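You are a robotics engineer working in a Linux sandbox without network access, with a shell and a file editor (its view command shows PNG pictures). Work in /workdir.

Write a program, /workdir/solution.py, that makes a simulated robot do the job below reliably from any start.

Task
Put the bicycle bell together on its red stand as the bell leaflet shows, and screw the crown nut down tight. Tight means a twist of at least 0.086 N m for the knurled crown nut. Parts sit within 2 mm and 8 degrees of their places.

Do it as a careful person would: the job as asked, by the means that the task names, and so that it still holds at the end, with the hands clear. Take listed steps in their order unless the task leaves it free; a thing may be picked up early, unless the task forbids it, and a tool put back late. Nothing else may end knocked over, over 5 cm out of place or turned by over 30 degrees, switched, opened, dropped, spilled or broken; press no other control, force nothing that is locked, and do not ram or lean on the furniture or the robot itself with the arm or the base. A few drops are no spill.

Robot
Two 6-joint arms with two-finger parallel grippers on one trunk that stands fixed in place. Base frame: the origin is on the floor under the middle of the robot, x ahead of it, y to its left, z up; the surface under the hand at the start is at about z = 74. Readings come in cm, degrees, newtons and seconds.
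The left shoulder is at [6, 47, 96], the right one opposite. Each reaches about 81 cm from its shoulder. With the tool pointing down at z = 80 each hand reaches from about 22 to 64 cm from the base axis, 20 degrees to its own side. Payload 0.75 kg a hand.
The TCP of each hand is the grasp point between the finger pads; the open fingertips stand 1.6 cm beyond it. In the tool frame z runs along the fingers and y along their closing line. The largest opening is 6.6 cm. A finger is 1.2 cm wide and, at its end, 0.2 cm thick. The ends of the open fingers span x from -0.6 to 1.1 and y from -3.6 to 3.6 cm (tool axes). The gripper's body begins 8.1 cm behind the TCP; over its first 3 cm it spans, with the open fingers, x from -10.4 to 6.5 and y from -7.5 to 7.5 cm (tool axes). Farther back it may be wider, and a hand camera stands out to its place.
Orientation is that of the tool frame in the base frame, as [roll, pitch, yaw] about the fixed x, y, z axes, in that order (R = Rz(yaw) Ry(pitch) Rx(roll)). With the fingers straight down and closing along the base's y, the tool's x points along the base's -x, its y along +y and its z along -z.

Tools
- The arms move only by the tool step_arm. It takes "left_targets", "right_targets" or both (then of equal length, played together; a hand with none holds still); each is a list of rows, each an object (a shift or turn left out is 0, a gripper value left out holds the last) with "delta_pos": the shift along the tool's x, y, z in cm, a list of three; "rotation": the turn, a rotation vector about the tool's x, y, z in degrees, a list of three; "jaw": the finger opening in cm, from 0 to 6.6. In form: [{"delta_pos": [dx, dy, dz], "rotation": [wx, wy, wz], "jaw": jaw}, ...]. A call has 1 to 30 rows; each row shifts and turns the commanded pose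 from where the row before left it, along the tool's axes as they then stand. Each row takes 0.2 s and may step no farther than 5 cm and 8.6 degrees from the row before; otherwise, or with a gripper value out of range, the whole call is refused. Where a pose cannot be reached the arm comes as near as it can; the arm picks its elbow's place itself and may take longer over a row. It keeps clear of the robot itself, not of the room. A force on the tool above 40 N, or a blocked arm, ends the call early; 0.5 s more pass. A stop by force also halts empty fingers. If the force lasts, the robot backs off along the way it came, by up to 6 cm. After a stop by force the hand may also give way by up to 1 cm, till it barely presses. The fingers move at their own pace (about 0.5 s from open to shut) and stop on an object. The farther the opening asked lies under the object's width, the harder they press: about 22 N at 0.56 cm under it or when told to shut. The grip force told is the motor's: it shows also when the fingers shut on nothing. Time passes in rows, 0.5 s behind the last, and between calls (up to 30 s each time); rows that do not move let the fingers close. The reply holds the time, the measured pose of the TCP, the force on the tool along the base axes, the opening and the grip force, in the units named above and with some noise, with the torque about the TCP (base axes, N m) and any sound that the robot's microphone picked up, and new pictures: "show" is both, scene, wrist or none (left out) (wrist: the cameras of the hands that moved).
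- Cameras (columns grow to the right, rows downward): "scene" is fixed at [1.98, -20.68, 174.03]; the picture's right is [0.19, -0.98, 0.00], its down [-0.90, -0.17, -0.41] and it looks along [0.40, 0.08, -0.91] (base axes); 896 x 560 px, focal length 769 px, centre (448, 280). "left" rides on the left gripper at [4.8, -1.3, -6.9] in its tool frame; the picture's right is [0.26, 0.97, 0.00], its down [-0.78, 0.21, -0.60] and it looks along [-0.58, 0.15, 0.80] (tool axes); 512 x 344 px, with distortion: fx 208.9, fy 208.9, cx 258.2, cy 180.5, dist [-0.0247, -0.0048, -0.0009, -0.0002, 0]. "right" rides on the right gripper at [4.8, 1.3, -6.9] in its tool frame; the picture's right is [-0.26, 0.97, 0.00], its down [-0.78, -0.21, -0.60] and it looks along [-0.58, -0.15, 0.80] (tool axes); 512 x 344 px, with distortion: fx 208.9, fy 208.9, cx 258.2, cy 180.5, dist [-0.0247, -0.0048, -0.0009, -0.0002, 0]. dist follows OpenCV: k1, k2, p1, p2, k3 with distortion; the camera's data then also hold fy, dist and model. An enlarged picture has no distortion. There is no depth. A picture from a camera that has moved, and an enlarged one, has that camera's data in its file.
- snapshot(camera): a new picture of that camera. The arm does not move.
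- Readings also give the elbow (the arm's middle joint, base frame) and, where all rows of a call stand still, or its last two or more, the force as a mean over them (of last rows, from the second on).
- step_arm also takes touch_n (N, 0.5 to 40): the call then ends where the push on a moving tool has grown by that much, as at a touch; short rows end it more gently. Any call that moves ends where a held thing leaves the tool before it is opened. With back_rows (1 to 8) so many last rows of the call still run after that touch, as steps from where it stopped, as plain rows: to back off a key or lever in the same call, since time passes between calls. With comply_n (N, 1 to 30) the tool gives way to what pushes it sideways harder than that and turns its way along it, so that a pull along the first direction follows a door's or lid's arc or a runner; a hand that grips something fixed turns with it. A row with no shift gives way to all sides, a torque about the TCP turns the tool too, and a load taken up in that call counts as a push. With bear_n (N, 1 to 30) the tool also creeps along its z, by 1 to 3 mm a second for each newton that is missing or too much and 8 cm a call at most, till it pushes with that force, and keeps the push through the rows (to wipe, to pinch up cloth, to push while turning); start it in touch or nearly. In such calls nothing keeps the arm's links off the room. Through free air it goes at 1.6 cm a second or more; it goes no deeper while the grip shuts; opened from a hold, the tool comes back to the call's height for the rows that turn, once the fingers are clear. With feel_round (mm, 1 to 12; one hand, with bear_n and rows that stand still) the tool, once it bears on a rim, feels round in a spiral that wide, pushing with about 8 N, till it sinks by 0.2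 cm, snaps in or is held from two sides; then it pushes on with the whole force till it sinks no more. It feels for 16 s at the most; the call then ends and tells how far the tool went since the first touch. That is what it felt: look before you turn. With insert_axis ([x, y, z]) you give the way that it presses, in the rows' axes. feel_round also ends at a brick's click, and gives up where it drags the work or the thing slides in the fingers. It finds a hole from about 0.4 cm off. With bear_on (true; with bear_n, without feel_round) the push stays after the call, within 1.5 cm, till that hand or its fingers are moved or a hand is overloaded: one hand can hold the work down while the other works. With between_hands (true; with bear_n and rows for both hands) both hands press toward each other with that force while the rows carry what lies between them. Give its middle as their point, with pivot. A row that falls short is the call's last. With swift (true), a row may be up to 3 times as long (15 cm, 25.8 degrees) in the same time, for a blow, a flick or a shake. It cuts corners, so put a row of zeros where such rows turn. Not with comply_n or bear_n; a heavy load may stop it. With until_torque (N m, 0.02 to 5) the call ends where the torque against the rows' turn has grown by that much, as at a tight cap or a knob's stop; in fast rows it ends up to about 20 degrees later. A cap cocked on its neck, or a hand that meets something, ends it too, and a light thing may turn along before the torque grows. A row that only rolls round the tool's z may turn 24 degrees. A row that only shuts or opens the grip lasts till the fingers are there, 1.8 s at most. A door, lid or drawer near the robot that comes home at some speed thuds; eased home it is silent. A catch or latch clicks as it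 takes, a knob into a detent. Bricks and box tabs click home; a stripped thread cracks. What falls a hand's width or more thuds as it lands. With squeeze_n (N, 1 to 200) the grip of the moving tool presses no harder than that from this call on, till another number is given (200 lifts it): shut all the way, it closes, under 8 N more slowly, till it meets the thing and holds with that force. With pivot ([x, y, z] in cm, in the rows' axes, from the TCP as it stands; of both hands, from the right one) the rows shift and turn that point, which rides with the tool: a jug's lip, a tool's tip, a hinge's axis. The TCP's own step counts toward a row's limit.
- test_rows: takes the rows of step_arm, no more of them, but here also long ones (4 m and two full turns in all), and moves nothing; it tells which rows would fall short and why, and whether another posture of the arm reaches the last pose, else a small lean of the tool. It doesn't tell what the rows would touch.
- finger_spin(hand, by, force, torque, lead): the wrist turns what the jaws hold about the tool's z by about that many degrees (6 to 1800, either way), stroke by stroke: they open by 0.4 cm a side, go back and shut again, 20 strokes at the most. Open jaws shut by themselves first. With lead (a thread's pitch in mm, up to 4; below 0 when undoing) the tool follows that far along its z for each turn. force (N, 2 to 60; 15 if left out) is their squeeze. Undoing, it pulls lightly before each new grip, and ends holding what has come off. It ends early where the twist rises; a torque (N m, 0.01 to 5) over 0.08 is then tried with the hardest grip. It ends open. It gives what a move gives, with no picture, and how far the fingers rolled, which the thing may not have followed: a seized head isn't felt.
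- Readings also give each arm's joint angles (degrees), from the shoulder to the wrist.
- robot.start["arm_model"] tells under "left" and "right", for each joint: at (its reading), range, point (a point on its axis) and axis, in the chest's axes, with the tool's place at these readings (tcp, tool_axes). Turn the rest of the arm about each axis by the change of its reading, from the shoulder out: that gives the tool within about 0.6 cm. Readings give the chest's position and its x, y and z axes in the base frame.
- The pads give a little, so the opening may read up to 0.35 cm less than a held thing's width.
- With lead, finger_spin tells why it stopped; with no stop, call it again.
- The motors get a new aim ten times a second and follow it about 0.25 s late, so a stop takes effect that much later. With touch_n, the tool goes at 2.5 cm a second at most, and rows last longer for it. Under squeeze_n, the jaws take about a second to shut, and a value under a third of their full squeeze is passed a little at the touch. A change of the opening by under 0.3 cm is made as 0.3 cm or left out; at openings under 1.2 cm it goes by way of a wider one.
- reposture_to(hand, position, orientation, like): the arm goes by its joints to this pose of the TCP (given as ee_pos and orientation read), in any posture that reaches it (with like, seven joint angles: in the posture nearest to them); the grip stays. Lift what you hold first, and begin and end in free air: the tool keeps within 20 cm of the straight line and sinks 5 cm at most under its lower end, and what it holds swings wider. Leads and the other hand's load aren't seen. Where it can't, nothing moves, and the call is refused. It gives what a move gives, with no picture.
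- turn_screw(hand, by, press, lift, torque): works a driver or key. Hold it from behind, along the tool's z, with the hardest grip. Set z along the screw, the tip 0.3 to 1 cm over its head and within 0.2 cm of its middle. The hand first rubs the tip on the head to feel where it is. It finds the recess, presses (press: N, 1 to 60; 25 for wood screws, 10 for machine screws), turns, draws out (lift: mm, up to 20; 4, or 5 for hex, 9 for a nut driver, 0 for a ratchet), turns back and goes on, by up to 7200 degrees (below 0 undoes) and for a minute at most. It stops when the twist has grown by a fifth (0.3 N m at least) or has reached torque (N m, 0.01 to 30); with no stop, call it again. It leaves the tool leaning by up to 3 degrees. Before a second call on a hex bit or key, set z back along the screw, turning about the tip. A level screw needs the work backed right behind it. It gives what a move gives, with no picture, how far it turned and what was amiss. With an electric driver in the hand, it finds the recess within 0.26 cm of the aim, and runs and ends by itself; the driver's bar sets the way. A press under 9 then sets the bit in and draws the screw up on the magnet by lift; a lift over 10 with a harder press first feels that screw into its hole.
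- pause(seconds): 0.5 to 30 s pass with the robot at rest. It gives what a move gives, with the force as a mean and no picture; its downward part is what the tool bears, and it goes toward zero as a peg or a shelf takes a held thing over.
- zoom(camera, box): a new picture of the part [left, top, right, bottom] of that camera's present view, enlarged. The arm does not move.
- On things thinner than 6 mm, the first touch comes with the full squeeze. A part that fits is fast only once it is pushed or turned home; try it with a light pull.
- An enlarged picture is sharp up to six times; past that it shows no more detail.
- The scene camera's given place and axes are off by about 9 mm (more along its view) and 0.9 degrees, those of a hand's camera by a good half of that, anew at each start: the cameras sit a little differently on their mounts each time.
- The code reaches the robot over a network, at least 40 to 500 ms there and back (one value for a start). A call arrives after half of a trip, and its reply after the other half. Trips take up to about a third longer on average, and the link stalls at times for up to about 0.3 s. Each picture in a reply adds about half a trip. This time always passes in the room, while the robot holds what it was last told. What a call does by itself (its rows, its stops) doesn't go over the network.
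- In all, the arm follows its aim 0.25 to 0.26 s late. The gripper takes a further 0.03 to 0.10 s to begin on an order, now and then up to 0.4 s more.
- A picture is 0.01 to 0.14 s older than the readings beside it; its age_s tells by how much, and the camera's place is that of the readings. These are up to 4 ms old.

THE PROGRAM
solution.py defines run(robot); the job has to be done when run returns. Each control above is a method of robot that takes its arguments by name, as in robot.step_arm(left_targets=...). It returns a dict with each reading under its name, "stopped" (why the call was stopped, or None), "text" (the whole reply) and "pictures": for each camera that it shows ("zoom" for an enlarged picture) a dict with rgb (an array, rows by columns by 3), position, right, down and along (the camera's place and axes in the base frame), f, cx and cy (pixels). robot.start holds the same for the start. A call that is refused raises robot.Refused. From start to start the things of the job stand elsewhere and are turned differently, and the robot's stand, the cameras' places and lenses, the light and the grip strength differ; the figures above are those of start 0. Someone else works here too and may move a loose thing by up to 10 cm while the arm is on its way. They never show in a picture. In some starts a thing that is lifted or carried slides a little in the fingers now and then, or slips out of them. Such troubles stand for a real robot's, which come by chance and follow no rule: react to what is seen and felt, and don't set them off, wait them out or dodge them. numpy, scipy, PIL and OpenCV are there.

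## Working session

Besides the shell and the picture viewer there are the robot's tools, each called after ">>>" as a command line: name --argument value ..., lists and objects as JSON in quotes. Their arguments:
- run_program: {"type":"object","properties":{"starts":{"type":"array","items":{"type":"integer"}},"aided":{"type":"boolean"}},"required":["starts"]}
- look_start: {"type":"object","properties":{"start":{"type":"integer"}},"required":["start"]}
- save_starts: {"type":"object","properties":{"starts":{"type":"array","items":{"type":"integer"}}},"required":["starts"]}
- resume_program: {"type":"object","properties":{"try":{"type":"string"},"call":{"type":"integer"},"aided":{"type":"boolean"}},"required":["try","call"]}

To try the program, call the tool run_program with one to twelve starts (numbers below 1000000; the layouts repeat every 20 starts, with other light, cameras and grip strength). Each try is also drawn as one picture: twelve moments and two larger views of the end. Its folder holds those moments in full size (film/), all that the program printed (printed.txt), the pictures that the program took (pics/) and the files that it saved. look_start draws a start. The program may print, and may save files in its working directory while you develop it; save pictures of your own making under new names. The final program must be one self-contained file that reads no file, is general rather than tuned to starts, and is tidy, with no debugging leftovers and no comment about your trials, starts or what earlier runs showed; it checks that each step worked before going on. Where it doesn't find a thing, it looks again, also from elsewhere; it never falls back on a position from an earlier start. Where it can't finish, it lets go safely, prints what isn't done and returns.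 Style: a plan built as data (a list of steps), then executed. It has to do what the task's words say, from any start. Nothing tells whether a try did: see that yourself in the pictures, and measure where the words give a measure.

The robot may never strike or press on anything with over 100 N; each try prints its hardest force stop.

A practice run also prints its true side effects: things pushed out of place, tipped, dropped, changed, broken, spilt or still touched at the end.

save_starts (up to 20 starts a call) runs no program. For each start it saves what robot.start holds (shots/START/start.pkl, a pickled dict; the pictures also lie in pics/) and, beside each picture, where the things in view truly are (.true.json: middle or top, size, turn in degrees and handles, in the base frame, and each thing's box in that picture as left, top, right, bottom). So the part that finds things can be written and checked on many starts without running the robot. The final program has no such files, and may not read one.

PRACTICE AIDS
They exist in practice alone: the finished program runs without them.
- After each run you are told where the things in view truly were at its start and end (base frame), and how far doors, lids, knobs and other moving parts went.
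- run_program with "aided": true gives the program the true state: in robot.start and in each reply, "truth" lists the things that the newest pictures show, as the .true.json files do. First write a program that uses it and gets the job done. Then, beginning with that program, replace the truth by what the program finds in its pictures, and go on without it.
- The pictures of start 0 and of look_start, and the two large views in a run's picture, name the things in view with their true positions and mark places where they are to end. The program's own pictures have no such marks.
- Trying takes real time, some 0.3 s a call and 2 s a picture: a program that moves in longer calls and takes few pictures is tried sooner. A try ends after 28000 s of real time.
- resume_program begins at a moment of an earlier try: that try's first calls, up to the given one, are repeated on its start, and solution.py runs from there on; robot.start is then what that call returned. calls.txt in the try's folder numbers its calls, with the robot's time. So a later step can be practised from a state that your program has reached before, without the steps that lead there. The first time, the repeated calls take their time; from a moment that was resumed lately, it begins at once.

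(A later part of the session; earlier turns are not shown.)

```bash
cd /workdir && cat build.sh && cat dev/geo.py dev/vis.py dev/dbg.py
```

```text
#!/bin/bash
# usage: build.sh module...   (geo vis dbg are always first)
cd /workdir/dev; cat geo.py vis.py dbg.py $(for m in "$@"; do echo $m.py; done) > ../solution.py; python3 -m py_compile ../solution.py
import numpy as np
import cv2
from scipy.optimize import least_squares, lsq_linear
from scipy.spatial import ConvexHull, cKDTree
from scipy.spatial.transform import Rotation

# Lengths are in cm and angles in degrees. A pose is a 4 x 4 matrix.

UP = np.array([0.0, 0.0, 1.0])
RNG = np.random.default_rng(0)


# ---------------------------------------------------------------- poses

def unit(v):
    v = np.asarray(v, float)
    return v / np.maximum(np.linalg.norm(v, axis=-1, keepdims=True), 1e-12)


def turn(vector):
    return Rotation.from_rotvec(np.array(vector, float), degrees=True).as_matrix()


def turn_vector(matrix):
    return Rotation.from_matrix(matrix).as_rotvec(degrees=True)


def pose(position=(0, 0, 0), axes=np.eye(3)):
    result = np.zeros(np.broadcast_shapes(np.shape(position)[:-1], np.shape(axes)[:-2]) + (4, 4))
    result[..., :3, :3], result[..., :3, 3], result[..., 3, 3] = axes, position, 1
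    return result


def about(axis, angle):
    """The pose, or the poses, turned about the x (0), y (1) or z (2) axis."""
    i, j = (axis + 1) % 3, (axis + 2) % 3
    result = pose(np.zeros(np.shape(angle) + (3,)))
    result[..., i, i] = result[..., j, j] = np.cos(np.radians(angle))
    result[..., j, i] = np.sin(np.radians(angle))
    result[..., i, j] = -result[..., j, i]
    return result


def spun(yaw, position=(0, 0, 0)):
    return pose(position) @ about(2, yaw)


def inverse(a):
    return np.linalg.inv(a)


def apply(a, points):
    """Points moved by a pose; a stack of poses gives a stack of results."""
    points = np.asarray(points, float)
    shift = a[..., :3, 3] if a.ndim == 2 or points.ndim == 1 else a[..., None, :3, 3]
    return points @ np.swapaxes(a[..., :3, :3], -1, -2) + shift


def nudge(step, pivot):
    """The motion that turns by step[3:] about the pivot and then shifts by step[:3]."""
    axes = turn(step[3:])
    return pose(pivot + step[:3] - axes @ pivot, axes)


def gap(a, b, pivot):
    """The step that takes the pose b to the pose a."""
    motion = a @ inverse(b)
    return np.r_[apply(motion, pivot) - pivot, turn_vector(motion[:3, :3])]


def between(start, end, count):
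    """Poses on the straight way from one pose to another, without the first."""
    step = gap(end, start, start[:3, 3])
    return np.array([nudge(step * k / count, start[:3, 3]) @ start for k in range(1, count + 1)])


def raised(a, height):
    return pose(UP * height) @ a


def slant(a):
    return np.degrees(np.arccos(np.clip(a[2, 2], -1, 1)))


def heading(a):
    return np.degrees(np.arctan2(a[1, 0] - a[0, 1], a[0, 0] + a[1, 1]))


def wrap(angle, period=360):
    return (angle + period / 2) % period - period / 2


# ---------------------------------------------------------------- meshes

class Mesh:
    """Triangles, and edges as (start, end, normal of one face, normal of the other).

    An edge's weights say how much it counts in a picture as an outline and as a crease."""

    def __init__(self, triangles, edges, weights):
        self.triangles, self.edges, self.weights = triangles, edges, weights

    def __add__(self, other):
        return Mesh(np.concatenate([self.triangles, other.triangles]), np.concatenate([self.edges, other.edges]),
                    np.concatenate([self.weights, other.weights]))

    def at(self, where):
        edges = self.edges @ where[:3, :3].T
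        edges[:, :2] += where[:3, 3]
        return Mesh(apply(where, self.triangles), edges, self.weights)

    def weighted(self, factor):
        return Mesh(self.triangles, self.edges, self.weights * factor)

    def cloud(self, spacing):
        """Points spread over the surface."""
        a, b, c = self.triangles.transpose(1, 0, 2)
        area = np.cumsum(np.linalg.norm(np.cross(b - a, c - a), axis=1)) / 2
        count = int(4 * area[-1] / spacing ** 2) + 1
        face = np.searchsorted(area, np.linspace(0, area[-1], count, endpoint=False))
        share = np.random.default_rng(0).dirichlet([1, 1, 1], count)
        points = np.concatenate([np.einsum('nk,nkd->nd', share, self.triangles[face]), a])
        return points[np.unique(np.round(points / spacing), axis=0, return_index=True)[1]]


def join(meshes):
    return sum(meshes[1:], meshes[0])


def loft(rings, crease=0.6):
    """The skin over a stack of anticlockwise rings of points."""
    a = np.asarray(rings, float)
    b = np.roll(a, -1, axis=1)
    normal = unit(np.cross(b[1:] - a[:-1], a[1:] - b[:-1]))
    edges = np.concatenate([np.stack(group, axis=2).reshape(-1, 4, 3) for group in (
        (a[1:-1], b[1:-1], normal[:-1], normal[1:]), (a[:-1], a[1:], np.roll(normal, 1, axis=1), normal))])
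    bend = np.sum(edges[:, 2] * edges[:, 3], axis=1)
    real = (np.linalg.norm(edges[:, 0] - edges[:, 1], axis=1) > 1e-6) & (bend < 0.99999)
    triangles = np.concatenate([np.stack(group, axis=2).reshape(-1, 3, 3) for group in (
        (a[:-1], b[:-1], b[1:]), (a[:-1], b[1:], a[1:]))])
    sides = triangles[:, 1:] - triangles[:, :1]
    solid = np.linalg.norm(np.cross(sides[:, 0], sides[:, 1]), axis=1) > 1e-9
    weights = np.stack([np.ones(len(edges)), crease * (bend < 0.82)], axis=1)
    return Mesh(triangles[solid], edges[real], weights[real])


def circle(count, start=0.0, end=360.0):
    angle = np.radians(np.linspace(start, end, count, endpoint=end - start < 360))
    return np.stack([np.cos(angle), np.sin(angle)], axis=1)


def lathe(profile, centre=(0, 0), count=24, crease=0.6):
    """A solid of revolution from (radius, z) pairs, which run outward below and inward above."""
    return loft([np.c_[radius * circle(count) + centre, np.full(count, z)] for radius, z in profile], crease)


def tube(inner, outer, bottom, top, centre=(0, 0), count=24):
    return lathe([(inner, bottom), (outer, bottom), (outer, top), (inner, top), (inner, bottom), (outer, bottom)],
                 centre, count)


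def bush(inner, outer, top, chamfer=0.035):
    return lathe([(inner, 0), (outer, 0), (outer, top - chamfer), (outer - chamfer, top), (inner + chamfer, top),
                  (inner, top - chamfer), (inner, 0), (outer, 0)], count=32)


def pin(radius, bottom, top, chamfer, centre=(0, 0)):
    return lathe([(0, bottom), (radius, bottom), (radius, top - chamfer), (radius - chamfer, top), (0, top)], centre, 20)


def prism(outline, bottom, top, middle=None):
    """An upright solid whose whole outline can be seen from its middle."""
    outline = np.asarray(outline, float)
    middle = np.tile(outline.mean(axis=0) if middle is None else middle, (len(outline), 1))
    layers = ((middle, bottom), (outline, bottom), (outline, top), (middle, top))
    return loft([np.c_[ring, np.full(len(ring), z)] for ring, z in layers])


def teeth(angles, pitch, root, tip, foot, crest):
    """The outline of teeth that stand at these angles; foot and crest are their widths as shares of the pitch."""
    angle = np.radians(np.add.outer(angles, pitch / 2 * np.array([-foot, -crest, crest, foot])))
    return (np.stack([np.cos(angle), np.sin(angle)], axis=-1) * np.array([root, tip, tip, root])[:, None]).reshape(-1, 2)


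def cog(count, bore, root, tip, foot, crest, height):
    rim = teeth(np.arange(count) * 360 / count, 360 / count, root, tip, foot, crest)
    hole = bore * unit(rim)
    layers = ((hole, 0), (rim, 0), (rim, height), (hole, height), (hole, 0), (rim, 0))
    mesh = loft([np.c_[ring, np.full(len(ring), z)] for ring, z in layers])
    upright = np.abs(mesh.edges[:, 0, 2] - mesh.edges[:, 1, 2]) > 0
    return mesh.weighted(np.where(upright, 0.25, 1)[:, None])


def box(x0, x1, y0, y1, z0, z1):
    return prism([(x0, y0), (x1, y0), (x1, y1), (x0, y1)], z0, z1)


def soft_box(x0, x1, y0, y1, z0, z1, radius):
    """A box with rounded edges, which show only in its outline."""
    corners = np.repeat([(x1 - radius, y1 - radius), (x0 + radius, y1 - radius),
                         (x0 + radius, y0 + radius), (x1 - radius, y0 + radius)], 3, axis=0)
    outward = np.concatenate([circle(3, start, start + 90) for start in (0, 90, 180, 270)])
    layers = [(corners + outward * radius * c, (z0 + radius if k < 3 else z1 - radius) + radius * s)
              for k, (c, s) in enumerate(np.r_[circle(3, -80, 0), circle(3, 0, 80)])]
    middle = np.tile(corners.mean(axis=0), (12, 1))
    return loft([np.c_[ring, np.full(12, z)] for ring, z in [(middle, z0), *layers, (middle, z1)]], 0)


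# ---------------------------------------------------------------- pictures

# How much a picture's pose strays from the arm's readings, as a covariance of steps.
WOBBLE = np.diag([0.03, 0.03, 0.03, 0.1, 0.1, 0.1]) ** 2


def camera_pose(picture):
    left, _, right = np.linalg.svd(np.transpose([picture['right'], picture['down'], picture['along']]))
    return pose(picture['position'], left @ right)


def enlarge(robot, name, camera, point, span):
    """A picture from the camera of this name and pose that shows about this many cm around the point."""
    lens, local = robot.start['pictures'][name], apply(inverse(camera), point)
    size = np.array(lens['rgb'].shape[1::-1]) / 2
    half = size * np.clip(lens['f'] * span / local[2] / (2 * size[1]), 1 / 6, 1)
    middle = np.clip([lens['cx'], lens['cy']] + lens['f'] * local[:2] / local[2], half, 2 * size - half)
    return View(robot.zoom(camera=name, box=np.r_[middle - half, middle + half].tolist())['pictures']['zoom'], camera)


class View:
    """A picture without distortion, and the pose of the camera that took it."""

    def __init__(self, picture, camera):
        self.rgb, self.camera = picture['rgb'], camera
        self.f, self.centre = picture['f'], np.array([picture['cx'], picture['cy']]) - 0.5
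        self.size = np.array(self.rgb.shape[1::-1])
        smooth = cv2.GaussianBlur(self.rgb.astype(np.float32), (0, 0), 1.0)
        self.slopes = [cv2.Sobel(smooth, cv2.CV_32F, dx, 1 - dx, scale=1 / 8) for dx in (1, 0)]

    @property
    def eye(self):
        return self.camera[:3, 3]

    def project(self, points):
        """Pixels and depths."""
        local = apply(inverse(self.camera), points)
        return self.centre + self.f * local[..., :2] / np.maximum(local[..., 2:], 0.1), local[..., 2]

    def rays(self, pixels):
        flat = (np.asarray(pixels, float) - self.centre) / self.f
        return np.concatenate([flat, np.ones_like(flat[..., :1])], axis=-1) @ self.camera[:3, :3].T

    def on_level(self, pixels, z):
        rays = self.rays(pixels)
        return self.eye + rays * (z - self.eye[2]) / rays[..., 2:]

    def inside(self, pixels, margin=3):
        return np.all((pixels >= margin) & (pixels < self.size - 1 - margin), axis=-1)

    def facing(self, mesh):
        """The mesh's triangles that face the camera, as pixels and depths."""
        t = mesh.triangles
        pixels, depth = self.project(t[np.sum(np.cross(t[:, 1] - t[:, 0], t[:, 2] - t[:, 0]) * (self.eye - t[:, 0]), 1) > 0])
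        keep = (depth.min(1) > 0.5) & np.all((pixels.max(1) > 0) & (pixels.min(1) < self.size), axis=1)
        return pixels[keep], depth[keep]

    def hidden(self, points, mesh):
        pixels, depth = self.project(points)
        corners, corner_depth = self.facing(mesh)
        low, high = corners.min(1), corners.max(1)
        u, v = pixels[:, :1], pixels[:, 1:]
        i, j = np.nonzero((u > low[:, 0]) & (u < high[:, 0]) & (v > low[:, 1]) & (v < high[:, 1]))
        spokes = corners[j] - pixels[i, None]
        a, b = np.roll(spokes, -1, axis=1), np.roll(spokes, -2, axis=1)
        share = a[..., 1] * b[..., 0] - a[..., 0] * b[..., 1]
        share /= np.maximum(share.sum(1, keepdims=True), 1e-9)
        covered = (share.min(1) >= 0) & (np.sum(share / corner_depth[j], 1) * (depth[i] - 0.04) > 1)
        return np.isin(np.arange(len(points)), i[covered])

    def mask(self, mesh):
        image = np.zeros(self.rgb.shape[:2], np.uint8)
        for corners in np.round(self.facing(mesh)[0] * 8).astype(np.int32):
            cv2.fillConvexPoly(image, corners, 1, shift=3)
        return image > 0

    def outline(self, mesh, cover=None, spacing=4.0):
        """Points on the edges that can be seen: points, normals in the picture, weights, edge numbers, shares."""
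        start, end, left, right = mesh.edges.transpose(1, 0, 2)
        sight = self.eye - (start + end) / 2
        faces = (np.sum(left * sight, 1) > 0).astype(int) + (np.sum(right * sight, 1) > 0)
        weight = np.where(faces == 1, mesh.weights[:, 0], mesh.weights[:, 1] * (faces == 2))
        (a, depth_a), (b, depth_b) = self.project(start), self.project(end)
        length = np.linalg.norm(b - a, axis=1) * (weight > 0) * (np.minimum(depth_a, depth_b) > 1)
        total = np.cumsum(length)
        marks = np.arange(spacing / 2, total[-1], spacing)
        edge = np.searchsorted(total, marks)
        share = 1 - (total[edge] - marks) / length[edge]
        points = start[edge] + (end - start)[edge] * share[:, None]
        keep = self.inside(self.project(points)[0])
        keep[keep] = ~self.hidden(points[keep], mesh if cover is None else mesh + cover)
        edge = edge[keep]
        return points[keep], unit((b - a)[edge])[:, ::-1] * (1, -1), weight[edge], edge, share[keep]

    def steps(self, points, normals, reach):
        """Where colour steps lie along each normal, in pixels from the point, and how clear they are (0 to 1)."""
        offsets = np.arange(-reach - 1, reach + 2)
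        grid = (self.project(points)[0][:, None] + offsets[:, None] * normals[:, None]).astype(np.float32)
        gx, gy = (cv2.remap(slope, grid, None, cv2.INTER_LINEAR) for slope in self.slopes)
        nx, ny = normals.T[:, :, None, None]
        across, along = np.linalg.norm(gx * nx + gy * ny, axis=2), np.linalg.norm(gy * nx - gx * ny, axis=2)
        before, here, after = across[:, :-2], across[:, 1:-1], across[:, 2:]
        peak = (here >= before) & (here > after)
        clear = np.maximum(here - 1.3 * along[:, 1:-1], 0) ** 2
        fine = np.clip((after - before) / np.maximum(2 * (2 * here - before - after), 1e-6), -0.5, 0.5)
        return offsets[1:-1] + fine, peak * clear / (clear + 25)

    def rates(self, points, normals, pivot):
        """How far each point moves along its normal, in pixels, for each part of a step about the pivot."""
        pixels, depth = self.project(points)
        inward = -np.sum(normals * (pixels - self.centre), 1) / self.f
        push = np.c_[normals, inward] @ self.camera[:3, :3].T * (self.f / depth[:, None])
        return np.c_[push, np.radians(np.cross(points - pivot, push))]


class Match:
    """Where a mesh fits the pictures, how much of its edge length is found there, and how sure that place is."""

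    def __init__(self, where, score=0.0, count=0, information=None):
        self.pose, self.score, self.count, self.information = where, score, count, information


def gather(views, mesh, cover, pivot, reach, spacing):
    """Rates, weights, step offsets and step clearness for all edge points in all views."""
    found = []
    for view in views:
        points, normals, weight = view.outline(mesh, cover(view) if callable(cover) else cover, spacing)[:3]
        if len(points):
            found.append((view.rates(points, normals, pivot), weight, *view.steps(points, normals, reach)))
    return [np.concatenate(column) for column in zip(*found)] if found else None


def search(rates, weight, clear, spread, draws=1200):
    """The step, drawn from the spread, that brings most edge points onto colour steps."""
    reach = clear.shape[1] // 2
    values, vectors = np.linalg.eigh(spread.T @ (rates.T * weight) @ rates @ spread / weight.sum())
    basis, scale = spread @ vectors, np.sqrt(np.maximum(values, 1e-9))
    rows = np.arange(len(rates)) * clear.shape[1]
    moves = (rates @ basis).T.astype(np.float32)
    best, width = np.zeros((1, len(scale))), max(scale.max() / 3.5, 1.0)
    jitter = np.ones(len(scale))
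    while True:
        span = np.arange(-int(2.5 * width), int(2.5 * width) + 1)
        padded = np.pad(clear, ((0, 0), (span[-1], span[-1])))
        table = np.max([padded[:, k:k + clear.shape[1]] * np.exp(-0.5 * (s / width) ** 2) for k, s in enumerate(span)], 0)
        table = ((table - table.mean(1, keepdims=True)) * weight[:, None]).astype(np.float32).ravel()
        trials = np.r_[best, best[RNG.integers(len(best), size=draws)] + RNG.normal(size=(draws, len(scale))) * jitter]
        cells = np.clip(trials.astype(np.float32) @ moves + reach + 0.5, 0, 2 * reach).astype(int) + rows
        merit = table[cells].sum(1) / weight.sum() - 0.002 * np.sum(trials ** 2, 1)
        best = trials[np.argsort(-merit)[:16]]
        if width <= 1.0:
            return basis @ best[0]
        jitter, width = np.minimum(0.6 * width / scale, 0.6), max(width * 0.6, 1.0)


def fit(views, mesh, guess, spread, cover=None, pivot=None, spacing=4.0):
    """Fits a mesh to pictures. The columns of spread are the likely steps about the pivot (one sigma each)."""
    pivot = guess[:3, 3].copy() if pivot is None else pivot
    spread = np.diag(spread) if np.ndim(spread) == 1 else spread
    spread = spread[:, np.any(spread != 0, axis=0)]
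    found = gather(views, mesh.at(guess), cover, pivot, 1, 3 * spacing)
    if found is None:
        return Match(guess)
    reach = int(np.clip(3 * np.sqrt(np.mean(np.sum((found[0] @ spread) ** 2, 1))) + 4, 6, 90))
    rates, weight, _, clear = gather(views, mesh.at(guess), cover, pivot, reach, 1.5 * spacing)
    amount = np.linalg.lstsq(spread, search(rates, weight, clear, spread), rcond=None)[0]
    for width in (2.0, 1.2, 0.9):
        step = spread @ amount
        found = gather(views, mesh.at(nudge(step, pivot) @ guess), cover, pivot + step[:3], 6, spacing)
        if found is None:
            return Match(guess)
        rates, weight, offsets, clear = found
        moves, base = rates @ spread, amount.copy()
        for _ in range(8):
            near = clear * np.exp(-0.5 * ((offsets - (moves @ (amount - base))[:, None]) / width) ** 2)
            total = near.sum(1)
            trust = 0.15 * weight * total / (total + 0.25)
            aim = np.sum(near * offsets, 1) / (total + 1e-9) + moves @ base
            amount = np.linalg.solve((moves.T * trust) @ moves + np.eye(len(amount)), moves.T @ (trust * aim))
    score = np.sum(weight * near.max(1)) / weight.sum()
    return Match(nudge(spread @ amount, pivot) @ guess, score, weight.sum(), (rates.T * trust) @ rates)


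class Belief:
    """A pose and the covariance of steps about its origin."""

    def __init__(self, where, covariance):
        self.pose, self.covariance = where, np.diag(covariance) ** 2 if np.ndim(covariance) == 1 else covariance

    def take(self, match, wobble):
        """Takes in a match that was fitted from this belief, widened by the wobble."""
        origin, wide = self.pose[:3, 3], self.covariance + wobble
        gain = self.covariance @ inverse(wide)
        narrow = inverse(inverse(wide) + match.information)
        self.pose = nudge(gain @ gap(match.pose, self.pose, origin), origin) @ self.pose
        self.covariance = self.covariance - gain @ (wide - narrow) @ gain.T


def best_fit(view, mesh, guess, covariance, enough, tries, **options):
    best, spread = Match(guess), np.linalg.cholesky(covariance)
    for _ in range(tries):
        match = fit([view], mesh, guess, spread, **options)
        if match.score > 0.2 and np.trace(covariance[:3, :3]) > 0.1:
            match = fit([view], mesh, match.pose, np.array([0.1, 0.1, 0.1, 0.7, 0.7, 0.7]), **options)
        best = max(best, match, key=lambda m: m.score)
        if best.score > enough:
            break
    return best
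import pickle, time  #D
np.set_printoptions(precision=3, suppress=True, linewidth=220)  #D
_LOG = {'n': 0, 't': 0.0, 'cpu': time.process_time()}  #D
def note(*a):  #D
    with open('log.txt', 'a') as f: print('[%d %d]' % (_LOG['t'], time.process_time() - _LOG['cpu']), *['%.3f' % x if isinstance(x, float) else np.round(x, 3) if isinstance(x, (list, np.ndarray)) and len(x) and not isinstance(x[0], (str, tuple)) else x for x in a], file=f)  #D
def record(arm, view):  #D
    _LOG['n'] += 1; view.n = _LOG['n']  #D
    with open('views.pkl', 'ab') as f: pickle.dump(dict(n=view.n, png=cv2.imencode('.png', view.rgb)[1], f=view.f, cx=view.centre[0] + .5, cy=view.centre[1] + .5, camera=view.camera, q=view.q, hand=view.hand, jaw=arm.jaw, arm=arm.hand, t=arm.time, tag=_LOG.get('tag', '')), f)  #D
def trace(arm):  #D
    _LOG['t'] = arm.time  #D
    with open('trace.pkl', 'ab') as f: pickle.dump((arm.hand, arm.time, np.array(arm.aim), arm.q, arm.jaw, arm.reply[arm.hand + '_contact_force'], arm.reply[arm.hand + '_grip_force'], _LOG.get('tag', ''), arm.reply[arm.hand + '_moment']), f)  #D
def show(view, meshes, text='', cover=None):  #D
    im = cv2.resize(view.rgb[:, :, ::-1], None, fx=1.5, fy=1.5, interpolation=cv2.INTER_CUBIC)  #D
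    for mesh, col in zip(meshes if isinstance(meshes, list) else [meshes], ((0, 255, 0), (0, 0, 255), (255, 255, 0), (255, 0, 255))):  #D
        for p in (view.project(view.outline(mesh, cover, 5.)[0])[0] + .5) * 1.5 - .5: cv2.circle(im, tuple(np.round(p * 4).astype(int)), 3, col, -1, cv2.LINE_AA, 2)  #D
    cv2.putText(im, '%d t%d %s' % (view.n, _LOG['t'], text), (4, 40), 0, .7, (0, 255, 255), 2, cv2.LINE_AA)  #D
    _LOG['s'] = _LOG.get('s', 0) + 1; cv2.imwrite('s%03d.jpg' % _LOG['s'], im)  #D
```

```bash
cd /workdir && cat dev/arm.py dev/kit.py
```

```text
# ---------------------------------------------------------------- the gripper

# The hand's frame has the tool's axes and lies midway between the fingertips.
TIPS = pose((0.36, 0, 1.6))
WIDEST = 6.6
# A finger's sections: distance behind the tip, then its back, front, inner and outer face.
FINGER = np.array([(0.0, -0.5, 0.5, -0.01, 0.16), (3.0, -1.63, 1.05, 0.31, 1.55), (4.5, -2.2, 1.33, 0.47, 2.24),
                   (5.6, -2.6, 2.45, 0.4, 2.5), (7.0, -3.0, 2.7, 0.2, 2.6), (9.7, -3.0, 2.7, 0.2, 2.6)])
# The body and the camera: back, front, half width, and distance behind the tips.
BODY = ((-10.8, 6.2, 7.5, 9.7), (3.0, 6.4, 2.8, 7.6))


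def finger_sections(jaw, side):
    return np.array([[(x, side * (jaw / 2 + y), -behind) for x, y in
                      ((back, inner), (front, inner), (front, outer), (back, outer))[::side]]
                     for behind, back, front, inner, outer in FINGER[::-1]])


def fingers(jaw, sections=len(FINGER)):
    stacks = [finger_sections(jaw, side)[-sections:] for side in (1, -1)]
    return join([loft([*stack, np.tile(stack[-1].mean(0), (4, 1))], 0) for stack in stacks])


def gripper_corners(jaw):
    body = [(x, y, -behind) for back, front, half, behind in BODY for x in (back, front) for y in (-half, half)]
    return np.r_[finger_sections(jaw, 1)[-2:].reshape(-1, 3), finger_sections(jaw, -1)[-2:].reshape(-1, 3), body]


def gripper_distance(points, narrow, wide):
    """How far points of the hand's frame lie from the gripper while its jaws move between two openings."""
    x, y, z = points[..., 0], np.abs(points[..., 1]), points[..., 2]
    back, front, inner, outer = (np.interp(-z, FINGER[:, 0], column) for column in FINGER.T[1:])
    distance = np.maximum.reduce([z, 0.93 * (back - x), x - front, narrow / 2 + inner - y, 0.9 * (y - wide / 2 - outer)])
    for back, front, half, behind in BODY:
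        distance = np.minimum(distance, np.maximum.reduce([z + behind, back - x, x - front, y - half]) - 0.3)
    return distance


# ---------------------------------------------------------------- the arms

# The middle of the area that both hands reach, at the height of a board on the table, in the base frame.
WORKPLACE = np.array([44.0, 0.0, 74.9])


class Setback(Exception):
    """A step did not go as planned."""


def joint_rates(forward, q, pivot):
    """The step about the pivot that one degree of each joint makes."""
    here = forward(q)
    return np.transpose([gap(moved, here, pivot) / 0.01 for moved in forward(q + 0.01 * np.eye(6))])


class Chain:
    """An arm as its motors read it. Tool poses are given from the shoulder, along the chest's axes."""

    LOW, HIGH = np.array([-150, -60, 27, -100, 14, -165]), np.array([150, 66, 160, 100, 120, 165])
    SOFTNESS, FRICTION = np.array([0, 1.4, 0.7, 4.0, 2.1, 10]), np.array([0.18, 0.28, 0.28, 0.11, 0.3, 0.15])
    # A joint that doesn't slide still creeps towards its aim, with these time constants in seconds.
    CREEP = np.array([18, 46, 14, 40, 45, 100])

    def __init__(self, start, hand):
        model = start['arm_model'][hand]
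        shoulder, elbow, wrist = np.array(model['point'])[[1, 3, 5]]
        self.upper, self.fore, self.last = np.linalg.norm([elbow - shoulder, wrist - elbow, model['tcp'] - wrist], axis=1)
        self.bend = np.degrees(np.arccos(unit(elbow - shoulder)[2])) - model['at'][1]
        self.root = pose(np.round(start['chest position'], 1) + shoulder)

    def forward(self, q):
        waist, shoulder, elbow, roll, pitch, spin = np.moveaxis(q, -1, 0)
        return (about(2, waist) @ about(1, shoulder + self.bend) @ pose(UP * self.upper) @ about(1, elbow - self.bend)
                @ pose(UP * self.fore) @ about(2, roll) @ about(1, pitch) @ about(2, spin) @ pose(UP * self.last))

    def backward(self, tool):
        x, y, z = np.moveaxis(tool[..., :3, 3] - self.last * tool[..., :3, 2], -1, 0)
        span, waist, lean = np.sqrt(x * x + y * y + z * z), np.arctan2(y, x), np.arctan2(np.hypot(x, y), z)
        rise, fall = (np.arccos(np.clip((a * a + span * span - b * b) / (2 * a * span), -1, 1))
                      for a, b in ((self.upper, self.fore), (self.fore, self.upper)))
        w = np.swapaxes(about(2, np.degrees(waist)) @ about(1, np.degrees(lean + fall)), -1, -2) @ tool
        angles = [waist, lean - rise, rise + fall, np.arctan2(w[..., 1, 2], w[..., 0, 2]),
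                  np.arccos(np.clip(w[..., 2, 2], -1, 1)), np.arctan2(w[..., 2, 1], -w[..., 2, 0])]
        return np.degrees(np.stack(angles, axis=-1)) + [0, -self.bend, self.bend, 0, 0, 0]

    def allows(self, q):
        return np.all((q > self.LOW) & (q < self.HIGH), axis=-1)

    def holding(self, q):
        """The aim that just bears the arm's weight, and how far it may stray before friction lets a joint slide."""
        def height(q):
            return 0.384 * self.upper * np.cos(np.radians(q[..., 1] + self.bend)) + apply(self.forward(q), (-0.5, 0, -13.5))[..., 2]

        lift = (height(q[..., None, :] + 0.01 * np.eye(6)) - height(q)[..., None]) / 0.01 * self.SOFTNESS
        return q + lift, self.FRICTION + 0.7 * np.abs(lift)


class Arm:
    """One arm, seen in the world frame: the stand's, with its origin on the board under the bell.

    The joints' offsets and the places of shoulder and camera are learnt from pictures of the stand."""

    DOUBT = np.array([2, 0.5, 0.5, 4, 2.5, 2.5, 0.5, 0.5, 0.6, 0.7, 0.7, 0.7, 10, 10, 1, 0.3, 0.3, 1])

    def __init__(self, robot, hand):
        self.robot, self.hand, self.side = robot, hand, 1 if hand == 'left' else -1
        self.chain, self.signs = Chain(robot.start, hand), np.array([-self.side, 1, 1, -self.side, 1, -self.side])
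        self.read(robot.start)
        self.aim = self.q.copy()
        self.given_mount = inverse(self.chain.root @ self.chain.forward(self.q)) @ camera_pose(robot.start['pictures'][hand])
        self.palm = inverse(self.given_mount) @ TIPS
        self.given_root, self.sightings = pose(-WORKPLACE) @ self.chain.root, []
        self.errors, self.covariance = np.zeros(18), np.diag(self.DOUBT ** 2)
        self.load = self.held = None

    def read(self, reply):
        """Merges the readings of the joints and of the tool's pose, both of which are rounded."""
        axes = Rotation.from_euler('xyz', reply[f'{self.hand}_orientation'], degrees=True).as_matrix()
        tool = inverse(self.chain.root) @ pose(reply[f'{self.hand}_ee_pos'], axes)
        q = np.delete(reply[f'{self.hand}_joint angles'], 2) * self.signs
        weight = np.array([4, 4, 4, 0.8, 0.8, 0.8])
        rates = joint_rates(self.chain.forward, q, tool[:3, 3]) * weight[:, None]
        misfit = gap(tool, self.chain.forward(q), tool[:3, 3]) * weight
        self.q = q + np.linalg.solve(rates.T @ rates + np.eye(6), rates.T @ misfit)
        self.jaw, self.time, self.reply = reply[f'{self.hand}_width'], reply['t'], reply

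    # Calibration

    def links(self, errors):
        """The shoulder in the world and the camera on the tool."""
        return (nudge(errors[12:], self.given_root[:3, 3]) @ self.given_root,
                nudge(errors[6:12], self.given_mount[:3, 3]) @ self.given_mount)

    def camera_at(self, q, errors=None):
        errors = self.errors if errors is None else errors
        root, mount = self.links(errors)
        return root @ self.chain.forward(q + errors[:6]) @ mount

    def hand_at(self, q):
        return self.camera_at(q) @ self.palm

    def joints_for(self, hand):
        root, mount = self.links(self.errors)
        return self.chain.backward(inverse(root) @ hand @ inverse(mount @ self.palm)) - self.errors[:6]

    def reaches(self, hand):
        return self.chain.allows(self.joints_for(hand))

    def strain(self, hands):
        """How ill the arm's posture suits fine work at these poses; infinite where it can't reach."""
        q = self.joints_for(hands)
        _, _, elbow, roll, pitch, spin = np.moveaxis(q, -1, 0)
        excess = np.maximum([(62 - elbow) / 14, np.abs(roll) / 60, (36 - pitch) / 14, (pitch - 105) / 10, (np.abs(spin) - 152) / 10], 0)
        return np.where(self.chain.allows(q), np.sum(excess ** 2, axis=0), np.inf)

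    def obliquity(self, hands):
        """The angle from the vertical at which the camera sees the fingertips."""
        return np.degrees(np.arccos(hands[..., 2, :3] @ unit(inverse(self.palm)[:3, 3])))

    @property
    def shoulder(self):
        return self.links(self.errors)[0][:3, 3]

    @property
    def pose(self):
        return self.hand_at(self.q)

    def doubt(self, q, pivot):
        """The covariance of a thing's pose, as this camera would see it."""
        here = self.camera_at(q)
        rates = np.transpose([gap(self.camera_at(q, self.errors + 0.01 * e), here, pivot) / 0.01 for e in np.eye(18)])
        return rates @ self.covariance @ rates.T + WOBBLE

    def learn(self, view, match, pivot):
        """Takes in where a picture shows the stand."""
        weight = np.linalg.cholesky(inverse(inverse(match.information + 1e-3 * np.eye(6)) + WOBBLE)).T
        self.sightings.append((view.q, inverse(match.pose) @ view.camera, weight))
        joints = np.array([q for q, _, _ in self.sightings])

        def misfit(errors):
            return np.concatenate([errors / self.DOUBT] + [weight @ gap(seen, camera, pivot) for (_, seen, weight), camera
                                                           in zip(self.sightings, self.camera_at(joints, errors))])

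        result = least_squares(misfit, self.errors, loss='soft_l1', f_scale=3, max_nfev=12)
        self.errors, self.covariance = result.x, inverse(result.jac.T @ result.jac + np.diag(0.01 / self.DOUBT ** 2))
        note('learn', self.hand, match.score, gap(self.sightings[-1][1], view.camera, pivot), gap(self.sightings[-1][1], self.camera_at(view.q), pivot))  #D

    # Pictures

    def picture(self, point, span):
        """An enlarged picture that shows about this many cm around the point, from top to bottom."""
        view = enlarge(self.robot, self.hand, self.camera_at(self.q), point, span)
        view.q, view.hand = self.q, self.pose
        view.fingers = fingers(self.jaw).at(view.hand)
        record(self, view)  #D
        return view

    # Motion

    def rows(self, aims):
        poses = self.chain.forward(np.array([self.aim, *aims]))
        return [{'delta_pos': step[:3, 3].round(4).tolist(), 'rotation': turn_vector(step[:3, :3]).round(4).tolist()}
                for step in inverse(poses[:-1]) @ poses[1:]]

    def send(self, aims, jaw=None, **options):
        rows = self.rows(aims)
        if jaw is not None:
            rows[0]['jaw'] = float(np.clip(jaw, 0, WIDEST))
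        for first in range(0, len(rows), 30):
            self.read(self.robot.step_arm(**{f'{self.hand}_targets': rows[first:first + 30]}, **options))
            self.aim = aims[:first + 30][-1]
            trace(self)  #D
            if self.reply['stopped']:
                reason = self.reply['stopped']
                self.halt()
                raise Setback(reason)

    def take_aim(self, aim):
        """Sets the commanded pose outright, whereas rows only move it on from wherever it is."""
        tool = self.chain.root @ self.chain.forward(aim)
        angles = Rotation.from_matrix(tool[:3, :3]).as_euler('xyz', degrees=True)
        try:
            self.read(self.robot.reposture_to(hand=self.hand, position=tool[:3, 3].tolist(), orientation=angles.tolist(),
                                              like=np.insert(aim * self.signs, 2, 0).tolist()))
        except self.robot.Refused:
            note('   refused')  #D
            self.read(self.robot.step_arm(**{f'{self.hand}_targets': self.rows(np.linspace(self.aim, aim, 4)[1:])}))
        self.aim = aim
        trace(self)  #D

    def halt(self):
        """Aims so that the joints creep no further."""
        self.take_aim(self.chain.holding(self.q)[0])

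    def follow(self, path, speed=1.0, **options):
        """Moves through the joint angles of a path, starting and ending gently and aiming ahead of the friction."""
        corners = np.array([self.q, *path])
        path = np.concatenate([np.linspace(a, b, int(np.abs(b - a).max() / 2) + 2) for a, b in zip(corners, corners[1:])])
        tools = self.chain.forward(path)
        steps = inverse(tools[:-1]) @ tools[1:]
        length = np.r_[0, np.cumsum(1e-9 + np.maximum.reduce([np.linalg.norm(steps[:, :3, 3], axis=1) / 3.0,
                                                              np.linalg.norm(turn_vector(steps[:, :3, :3]), axis=1) / 6.0,
                                                              np.abs(np.diff(path, axis=0)).max(1) / 7.5]))]
        count = int(length[-1] / speed + 4.5)
        pace = np.minimum(np.minimum(np.arange(count) + 0.5, np.arange(count)[::-1] * 0.8 + 0.3), 3)
        marks = length[-1] * np.r_[0, 0, np.cumsum(pace)] / pace.sum()
        path = np.transpose([np.interp(marks, length, column) for column in path.T])
        aims, play = self.chain.holding(path)
        lead = self.aim - aims[0]
        for k, travel in enumerate(path[np.minimum(np.arange(len(path)) + 2, len(path) - 1)] - path):
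            lead = np.clip(lead + np.clip(10 * travel, -0.7, 0.7), -0.88 * play[k], 0.88 * play[k])
            aims[k] += lead
        self.send(aims, **options)

    def shift(self, goal, speed=0.2, **options):
        """A short straight move."""
        self.follow(self.joints_for(between(self.pose, goal, 4)), speed, **options)

    def grip(self, jaw, **options):
        self.send([self.aim] * 3, jaw, **options)

    def error(self, target, point):
        return gap(target, self.pose, apply(self.pose, point))

    def slide(self, target):
        """A short quick move, good to about a millimetre."""
        goal = self.joints_for(target)
        aim, play = self.chain.holding(goal)
        self.take_aim(aim + np.clip(8 * (goal - self.q), -0.92 * play, 0.92 * play))

    def creep(self, error, point):
        """Aims within the friction of the big joints, so that a point of the hand slowly makes up an error."""
        rates = joint_rates(self.hand_at, self.q, apply(self.pose, point))
        aim, play = self.chain.holding(self.q)
        scatter = np.linalg.norm(inverse(rates) * np.repeat([0.02, 0.11], 3), axis=1)
        push = np.maximum(0.9 * play - 1.1 * scatter, 0.02)[:3]
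        weight = np.array([100, 100, 35])
        system = np.r_[weight[:, None] * rates[:3, :3] * push * 4 / self.chain.CREEP[:3], 0.25 * np.eye(3)]
        aim[:3] += push * lsq_linear(system, np.r_[weight * np.clip(error[:3], -0.12, 0.12), 0, 0, 0], (-1, 1)).x
        self.take_aim(aim)

    def wait(self, seconds):
        self.read(self.robot.pause(seconds=seconds))
        trace(self)  #D

    def settle(self, target, across, along, point=(0, 0, 0), slides=4, rounds=50):
        """Brings a point of the hand to within these distances of its target, sideways and in height.

        Each new aim jolts the wrist a little, so an aim is kept for as long as it helps."""
        last = -np.inf
        t0, aims = self.time, 0  #D
        for _ in range(rounds):
            error = self.error(target, point)
            side, height, angle = np.linalg.norm(error[:2]), abs(error[2]), np.linalg.norm(error[3:])
            miss = (side / 0.03) ** 2 + height / 0.05
            if slides and (side > max(across, 0.16) or height > max(along, 0.25) or angle > 1.0):
                self.slide(target)
                slides, last = slides - 1, -np.inf
            elif side < across and height < along:
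                break
            elif miss < last - 0.15:
                self.wait(1.5)
                last = miss
            else:
                self.creep(error, point)
                last = np.inf
                aims += 1  #D
        note('   settled', _, 'slides left', slides, 'aims', aims, 's', int(self.time - t0), error)  #D
        return side < across and height < along


# ---------------------------------------------------------------- the kit

BOARD, TABLE = (-14.0, 12.0, -26.0, 26.0), -0.9
BELL = np.array([0.0, 0.0, 7.0])
PLATE = 6.21
LEVER_PIN, GEAR_PIN, SPRING_PIN, EAR_PIN = (-1.7, -0.8), (-0.1, 1.5), (0.9, -1.6), (0.12, 1.02)

FOOT = soft_box(-4.5, 4.5, -6.5, 6.5, 0.0, 1.98, 0.27)
CRADLE = join([soft_box(x, x + 0.79, y, y + 1.58, 1.7, 5.19, 0.25) for x in (-1.49, 0.7) for y in (-5.79, 4.21)])
HANDLEBAR = lathe([(0, -6.39), (1.06, -6.39), (1.06, 6.39), (0, 6.39)], count=32).at(pose((0, 0, 4.33)) @ about(0, 90))
BASE = join([lathe([(0, 5.92), (2.7, 5.92), (2.7, PLATE), (0, PLATE)], count=48),
             loft([[(*(2.55 * a), PLATE), (*(2.55 * a), 6.51), (*(2.7 * a), 6.51), (*(2.7 * a), PLATE)]
                   for a in circle(40, -94, 176)]),
             pin(0.53, PLATE, 6.49, 0), pin(0.38, 6.49, 8.75, 0.05), pin(0.245, 8.75, 9.7, 0.105),
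             pin(0.2, PLATE, 7.08, 0.08, LEVER_PIN), pin(0.2, PLATE, 7.08, 0.08, GEAR_PIN),
             pin(0.35, PLATE, 6.45, 0, SPRING_PIN), pin(0.15, 6.45, 7.07, 0.07, SPRING_PIN)])
STAND = FOOT + CRADLE + HANDLEBAR + BASE
SURROUNDINGS = join([box(0, 0.5, -50, -5, 0, 33).at(pose((16.2, 0, TABLE)) @ about(1, 36)), box(16, 30, -5, 45, 4.5, 5)])
HOMES = {'gear': spun(8.2, (-8.55, 11.5, 0.6)), 'pinion': spun(12.9, (-8.55, 19, 0.8)), 'rotor': spun(90, (-0.53, 12.5, 0.8)),
         'first ring': pose((-0.25, 20, 0.8)), 'second ring': pose((6.6, 20, 0.8))}
SUPPORTS = join([box(-10.5, -6.05, -15.34, -10.8, 0, 0.9), box(-8.8, -6.23, -20.26, -19.68, 0, 0.9),
                 pin(0.6, 0, 0.8, 0, (3.0, -20.55)), pin(0.21, 0.8, 1.14, 0, (3.0, -20.55)),
                 *(pin(0.55, 0, home[2, 3], 0, home[:2, 3]) for home in HOMES.values())])

# Each part has its origin where its bore meets its underside.
LEVER = join([prism([(2.5, -0.43), (2.5, 0.43), (0.56, 0.43), (0.47, 1.05), (0.14, 1.35), (-0.2, 1.09), (-0.28, 0.46), (-0.49, 0.15),
                     *teeth(191.9 + 4.83 * np.arange(-2, 3), 4.83, 2.24, 2.37, 0.8, 0.25), (-0.27, -0.43)], 0, 0.24, (0, 0)),
              tube(0.26, 0.435, 0.24, 0.67), pin(0.15, 0.24, 0.85, 0.07, EAR_PIN), soft_box(2.3, 3.79, -0.47, 0.51, 0, 1.5, 0.23)])
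SPRING = join([tube(0.245, 0.35, 0, 0.29, (-1, 0)), tube(0.245, 0.35, 0, 0.29, (1, 0)),
               pin(0.26, -0.57, 0.57, 0).at(pose((0, 0, 0.3)) @ about(1, 90)).weighted(np.array([0.3, 0]))])
GEAR = cog(22, 0.226, 0.838, 0.935, 0.76, 0.3, 0.5).at(pose((0, 0, 0.3))) + tube(0.226, 0.45, 0, 0.3).weighted(0.2)
PINION = cog(14, 0.407, 0.565, 0.662, 0.74, 0.29, 0.62)
WING = soft_box(0.59, 2.04, -0.48, 0.48, 0, 0.25, 0.06) + pin(0.18, 0.25, 0.85, 0.07, (1.5, 0))
ROTOR = bush(0.41, 0.675, 0.99) + WING + WING.at(spun(180))
RING = bush(0.268, 0.644, 0.395)
NUT = cog(20, 0.25, 0.739, 0.803, 0.73, 0.42, 0.905) + lathe(circle(6, 0, 90) * (0.725, 0.33) + (0, 0.905), count=20, crease=0)
DOME = lathe([(0.27, 2.1), (2.0, 1.5), (2.77, 0.5), (2.77, 0), (2.89, 0), *(circle(12, 0, 88.1) ** (0.7, 1) * (2.89, 1.75) + (0, 0.45)),
              (0.27, 2.1), (2.0, 1.5)], count=64)
DOME.weights[(DOME.edges[:, :2, 2].max(1) > 0.5) & (DOME.edges[:, :2, 2].max(1) < 2.09)] *= 0.3
DOME.weights[np.linalg.norm(DOME.edges[:, :2, :2], axis=2).max(1) < 0.3] *= 5


def pinches(centre, width, yaws, rolls=(0,), steepest=48, cost=0.0):
    """Poses of the hand that pinch a part at a point, as (pose, width, cost). With no yaw it closes along the part's y."""
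    return [(spun(yaw, centre) @ about(0, roll) @ about(1, pitch + 180) @ pose((np.sign(pitch) * shift, 0, 0)), width,
             cost + shift + (roll / 20) ** 2 + (pitch / 50) ** 2)
            for yaw in yaws for roll in rolls for pitch in range(-steepest, steepest + 1, 6) for shift in (0, 0.25)]


def all_round(count):
    return np.arange(count) * 360 / count


class Part:
    """A part of the bell: its shape, how it can be held and where it is thought to be.

    It looks the same in so many turns about its z, and its bore opens at its mouth."""

    def __init__(self, name, mesh, turns, grips, mouth=(0, 0, 0)):
        self.name, self.mesh, self.turns, self.mouth = name, mesh, turns, np.array(mouth, float)
        self.grips, self.widths, self.costs = (np.array(column) for column in zip(*grips))
        self.cloud = mesh.cloud(0.14)
        self.middle = (self.cloud.min(0) + self.cloud.max(0)) / 2
        self.radius = np.linalg.norm(self.cloud - self.middle, axis=1).max()
        self.pose = HOMES.get(name)


def make_parts():
    ring = pinches((0, 0, 0.15), 1.29, all_round(24))
    return {part.name: part for part in (
        Part('lever', LEVER, 1, pinches((3.05, 0.02, 0.6), 0.98, (0, 180))
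             + pinches((3.05, 0.02, 0.75), 1.49, (90, 270), steepest=66, cost=0.5)),
        Part('spring', SPRING, 2, pinches((0, 0, 0.22), 0.52, (0, 180), range(-24, 25, 6))
             + pinches((0, 0, 0.14), 2.7, (90, 270), steepest=66, cost=3)),
        Part('gear', GEAR, 22, pinches((0, 0, 0.48), 1.87, all_round(22))),
        Part('pinion', PINION, 14, pinches((0, 0, 0.26), 1.32, all_round(28))),
        Part('rotor', ROTOR, 2, pinches((0, 0, 0.5), 1.35, [side + yaw for side in (0, 180) for yaw in range(-45, 46, 9)])),
        Part('first ring', RING, 24, ring), Part('second ring', RING, 24, ring),
        Part('dome', DOME, 24, pinches((0, 0, 0.27), 5.78, all_round(24), steepest=36), mouth=(0, 0, 2.1)),
        Part('nut', NUT, 20, pinches((0, 0, 0.42), 1.6, all_round(20), steepest=60)))}
```

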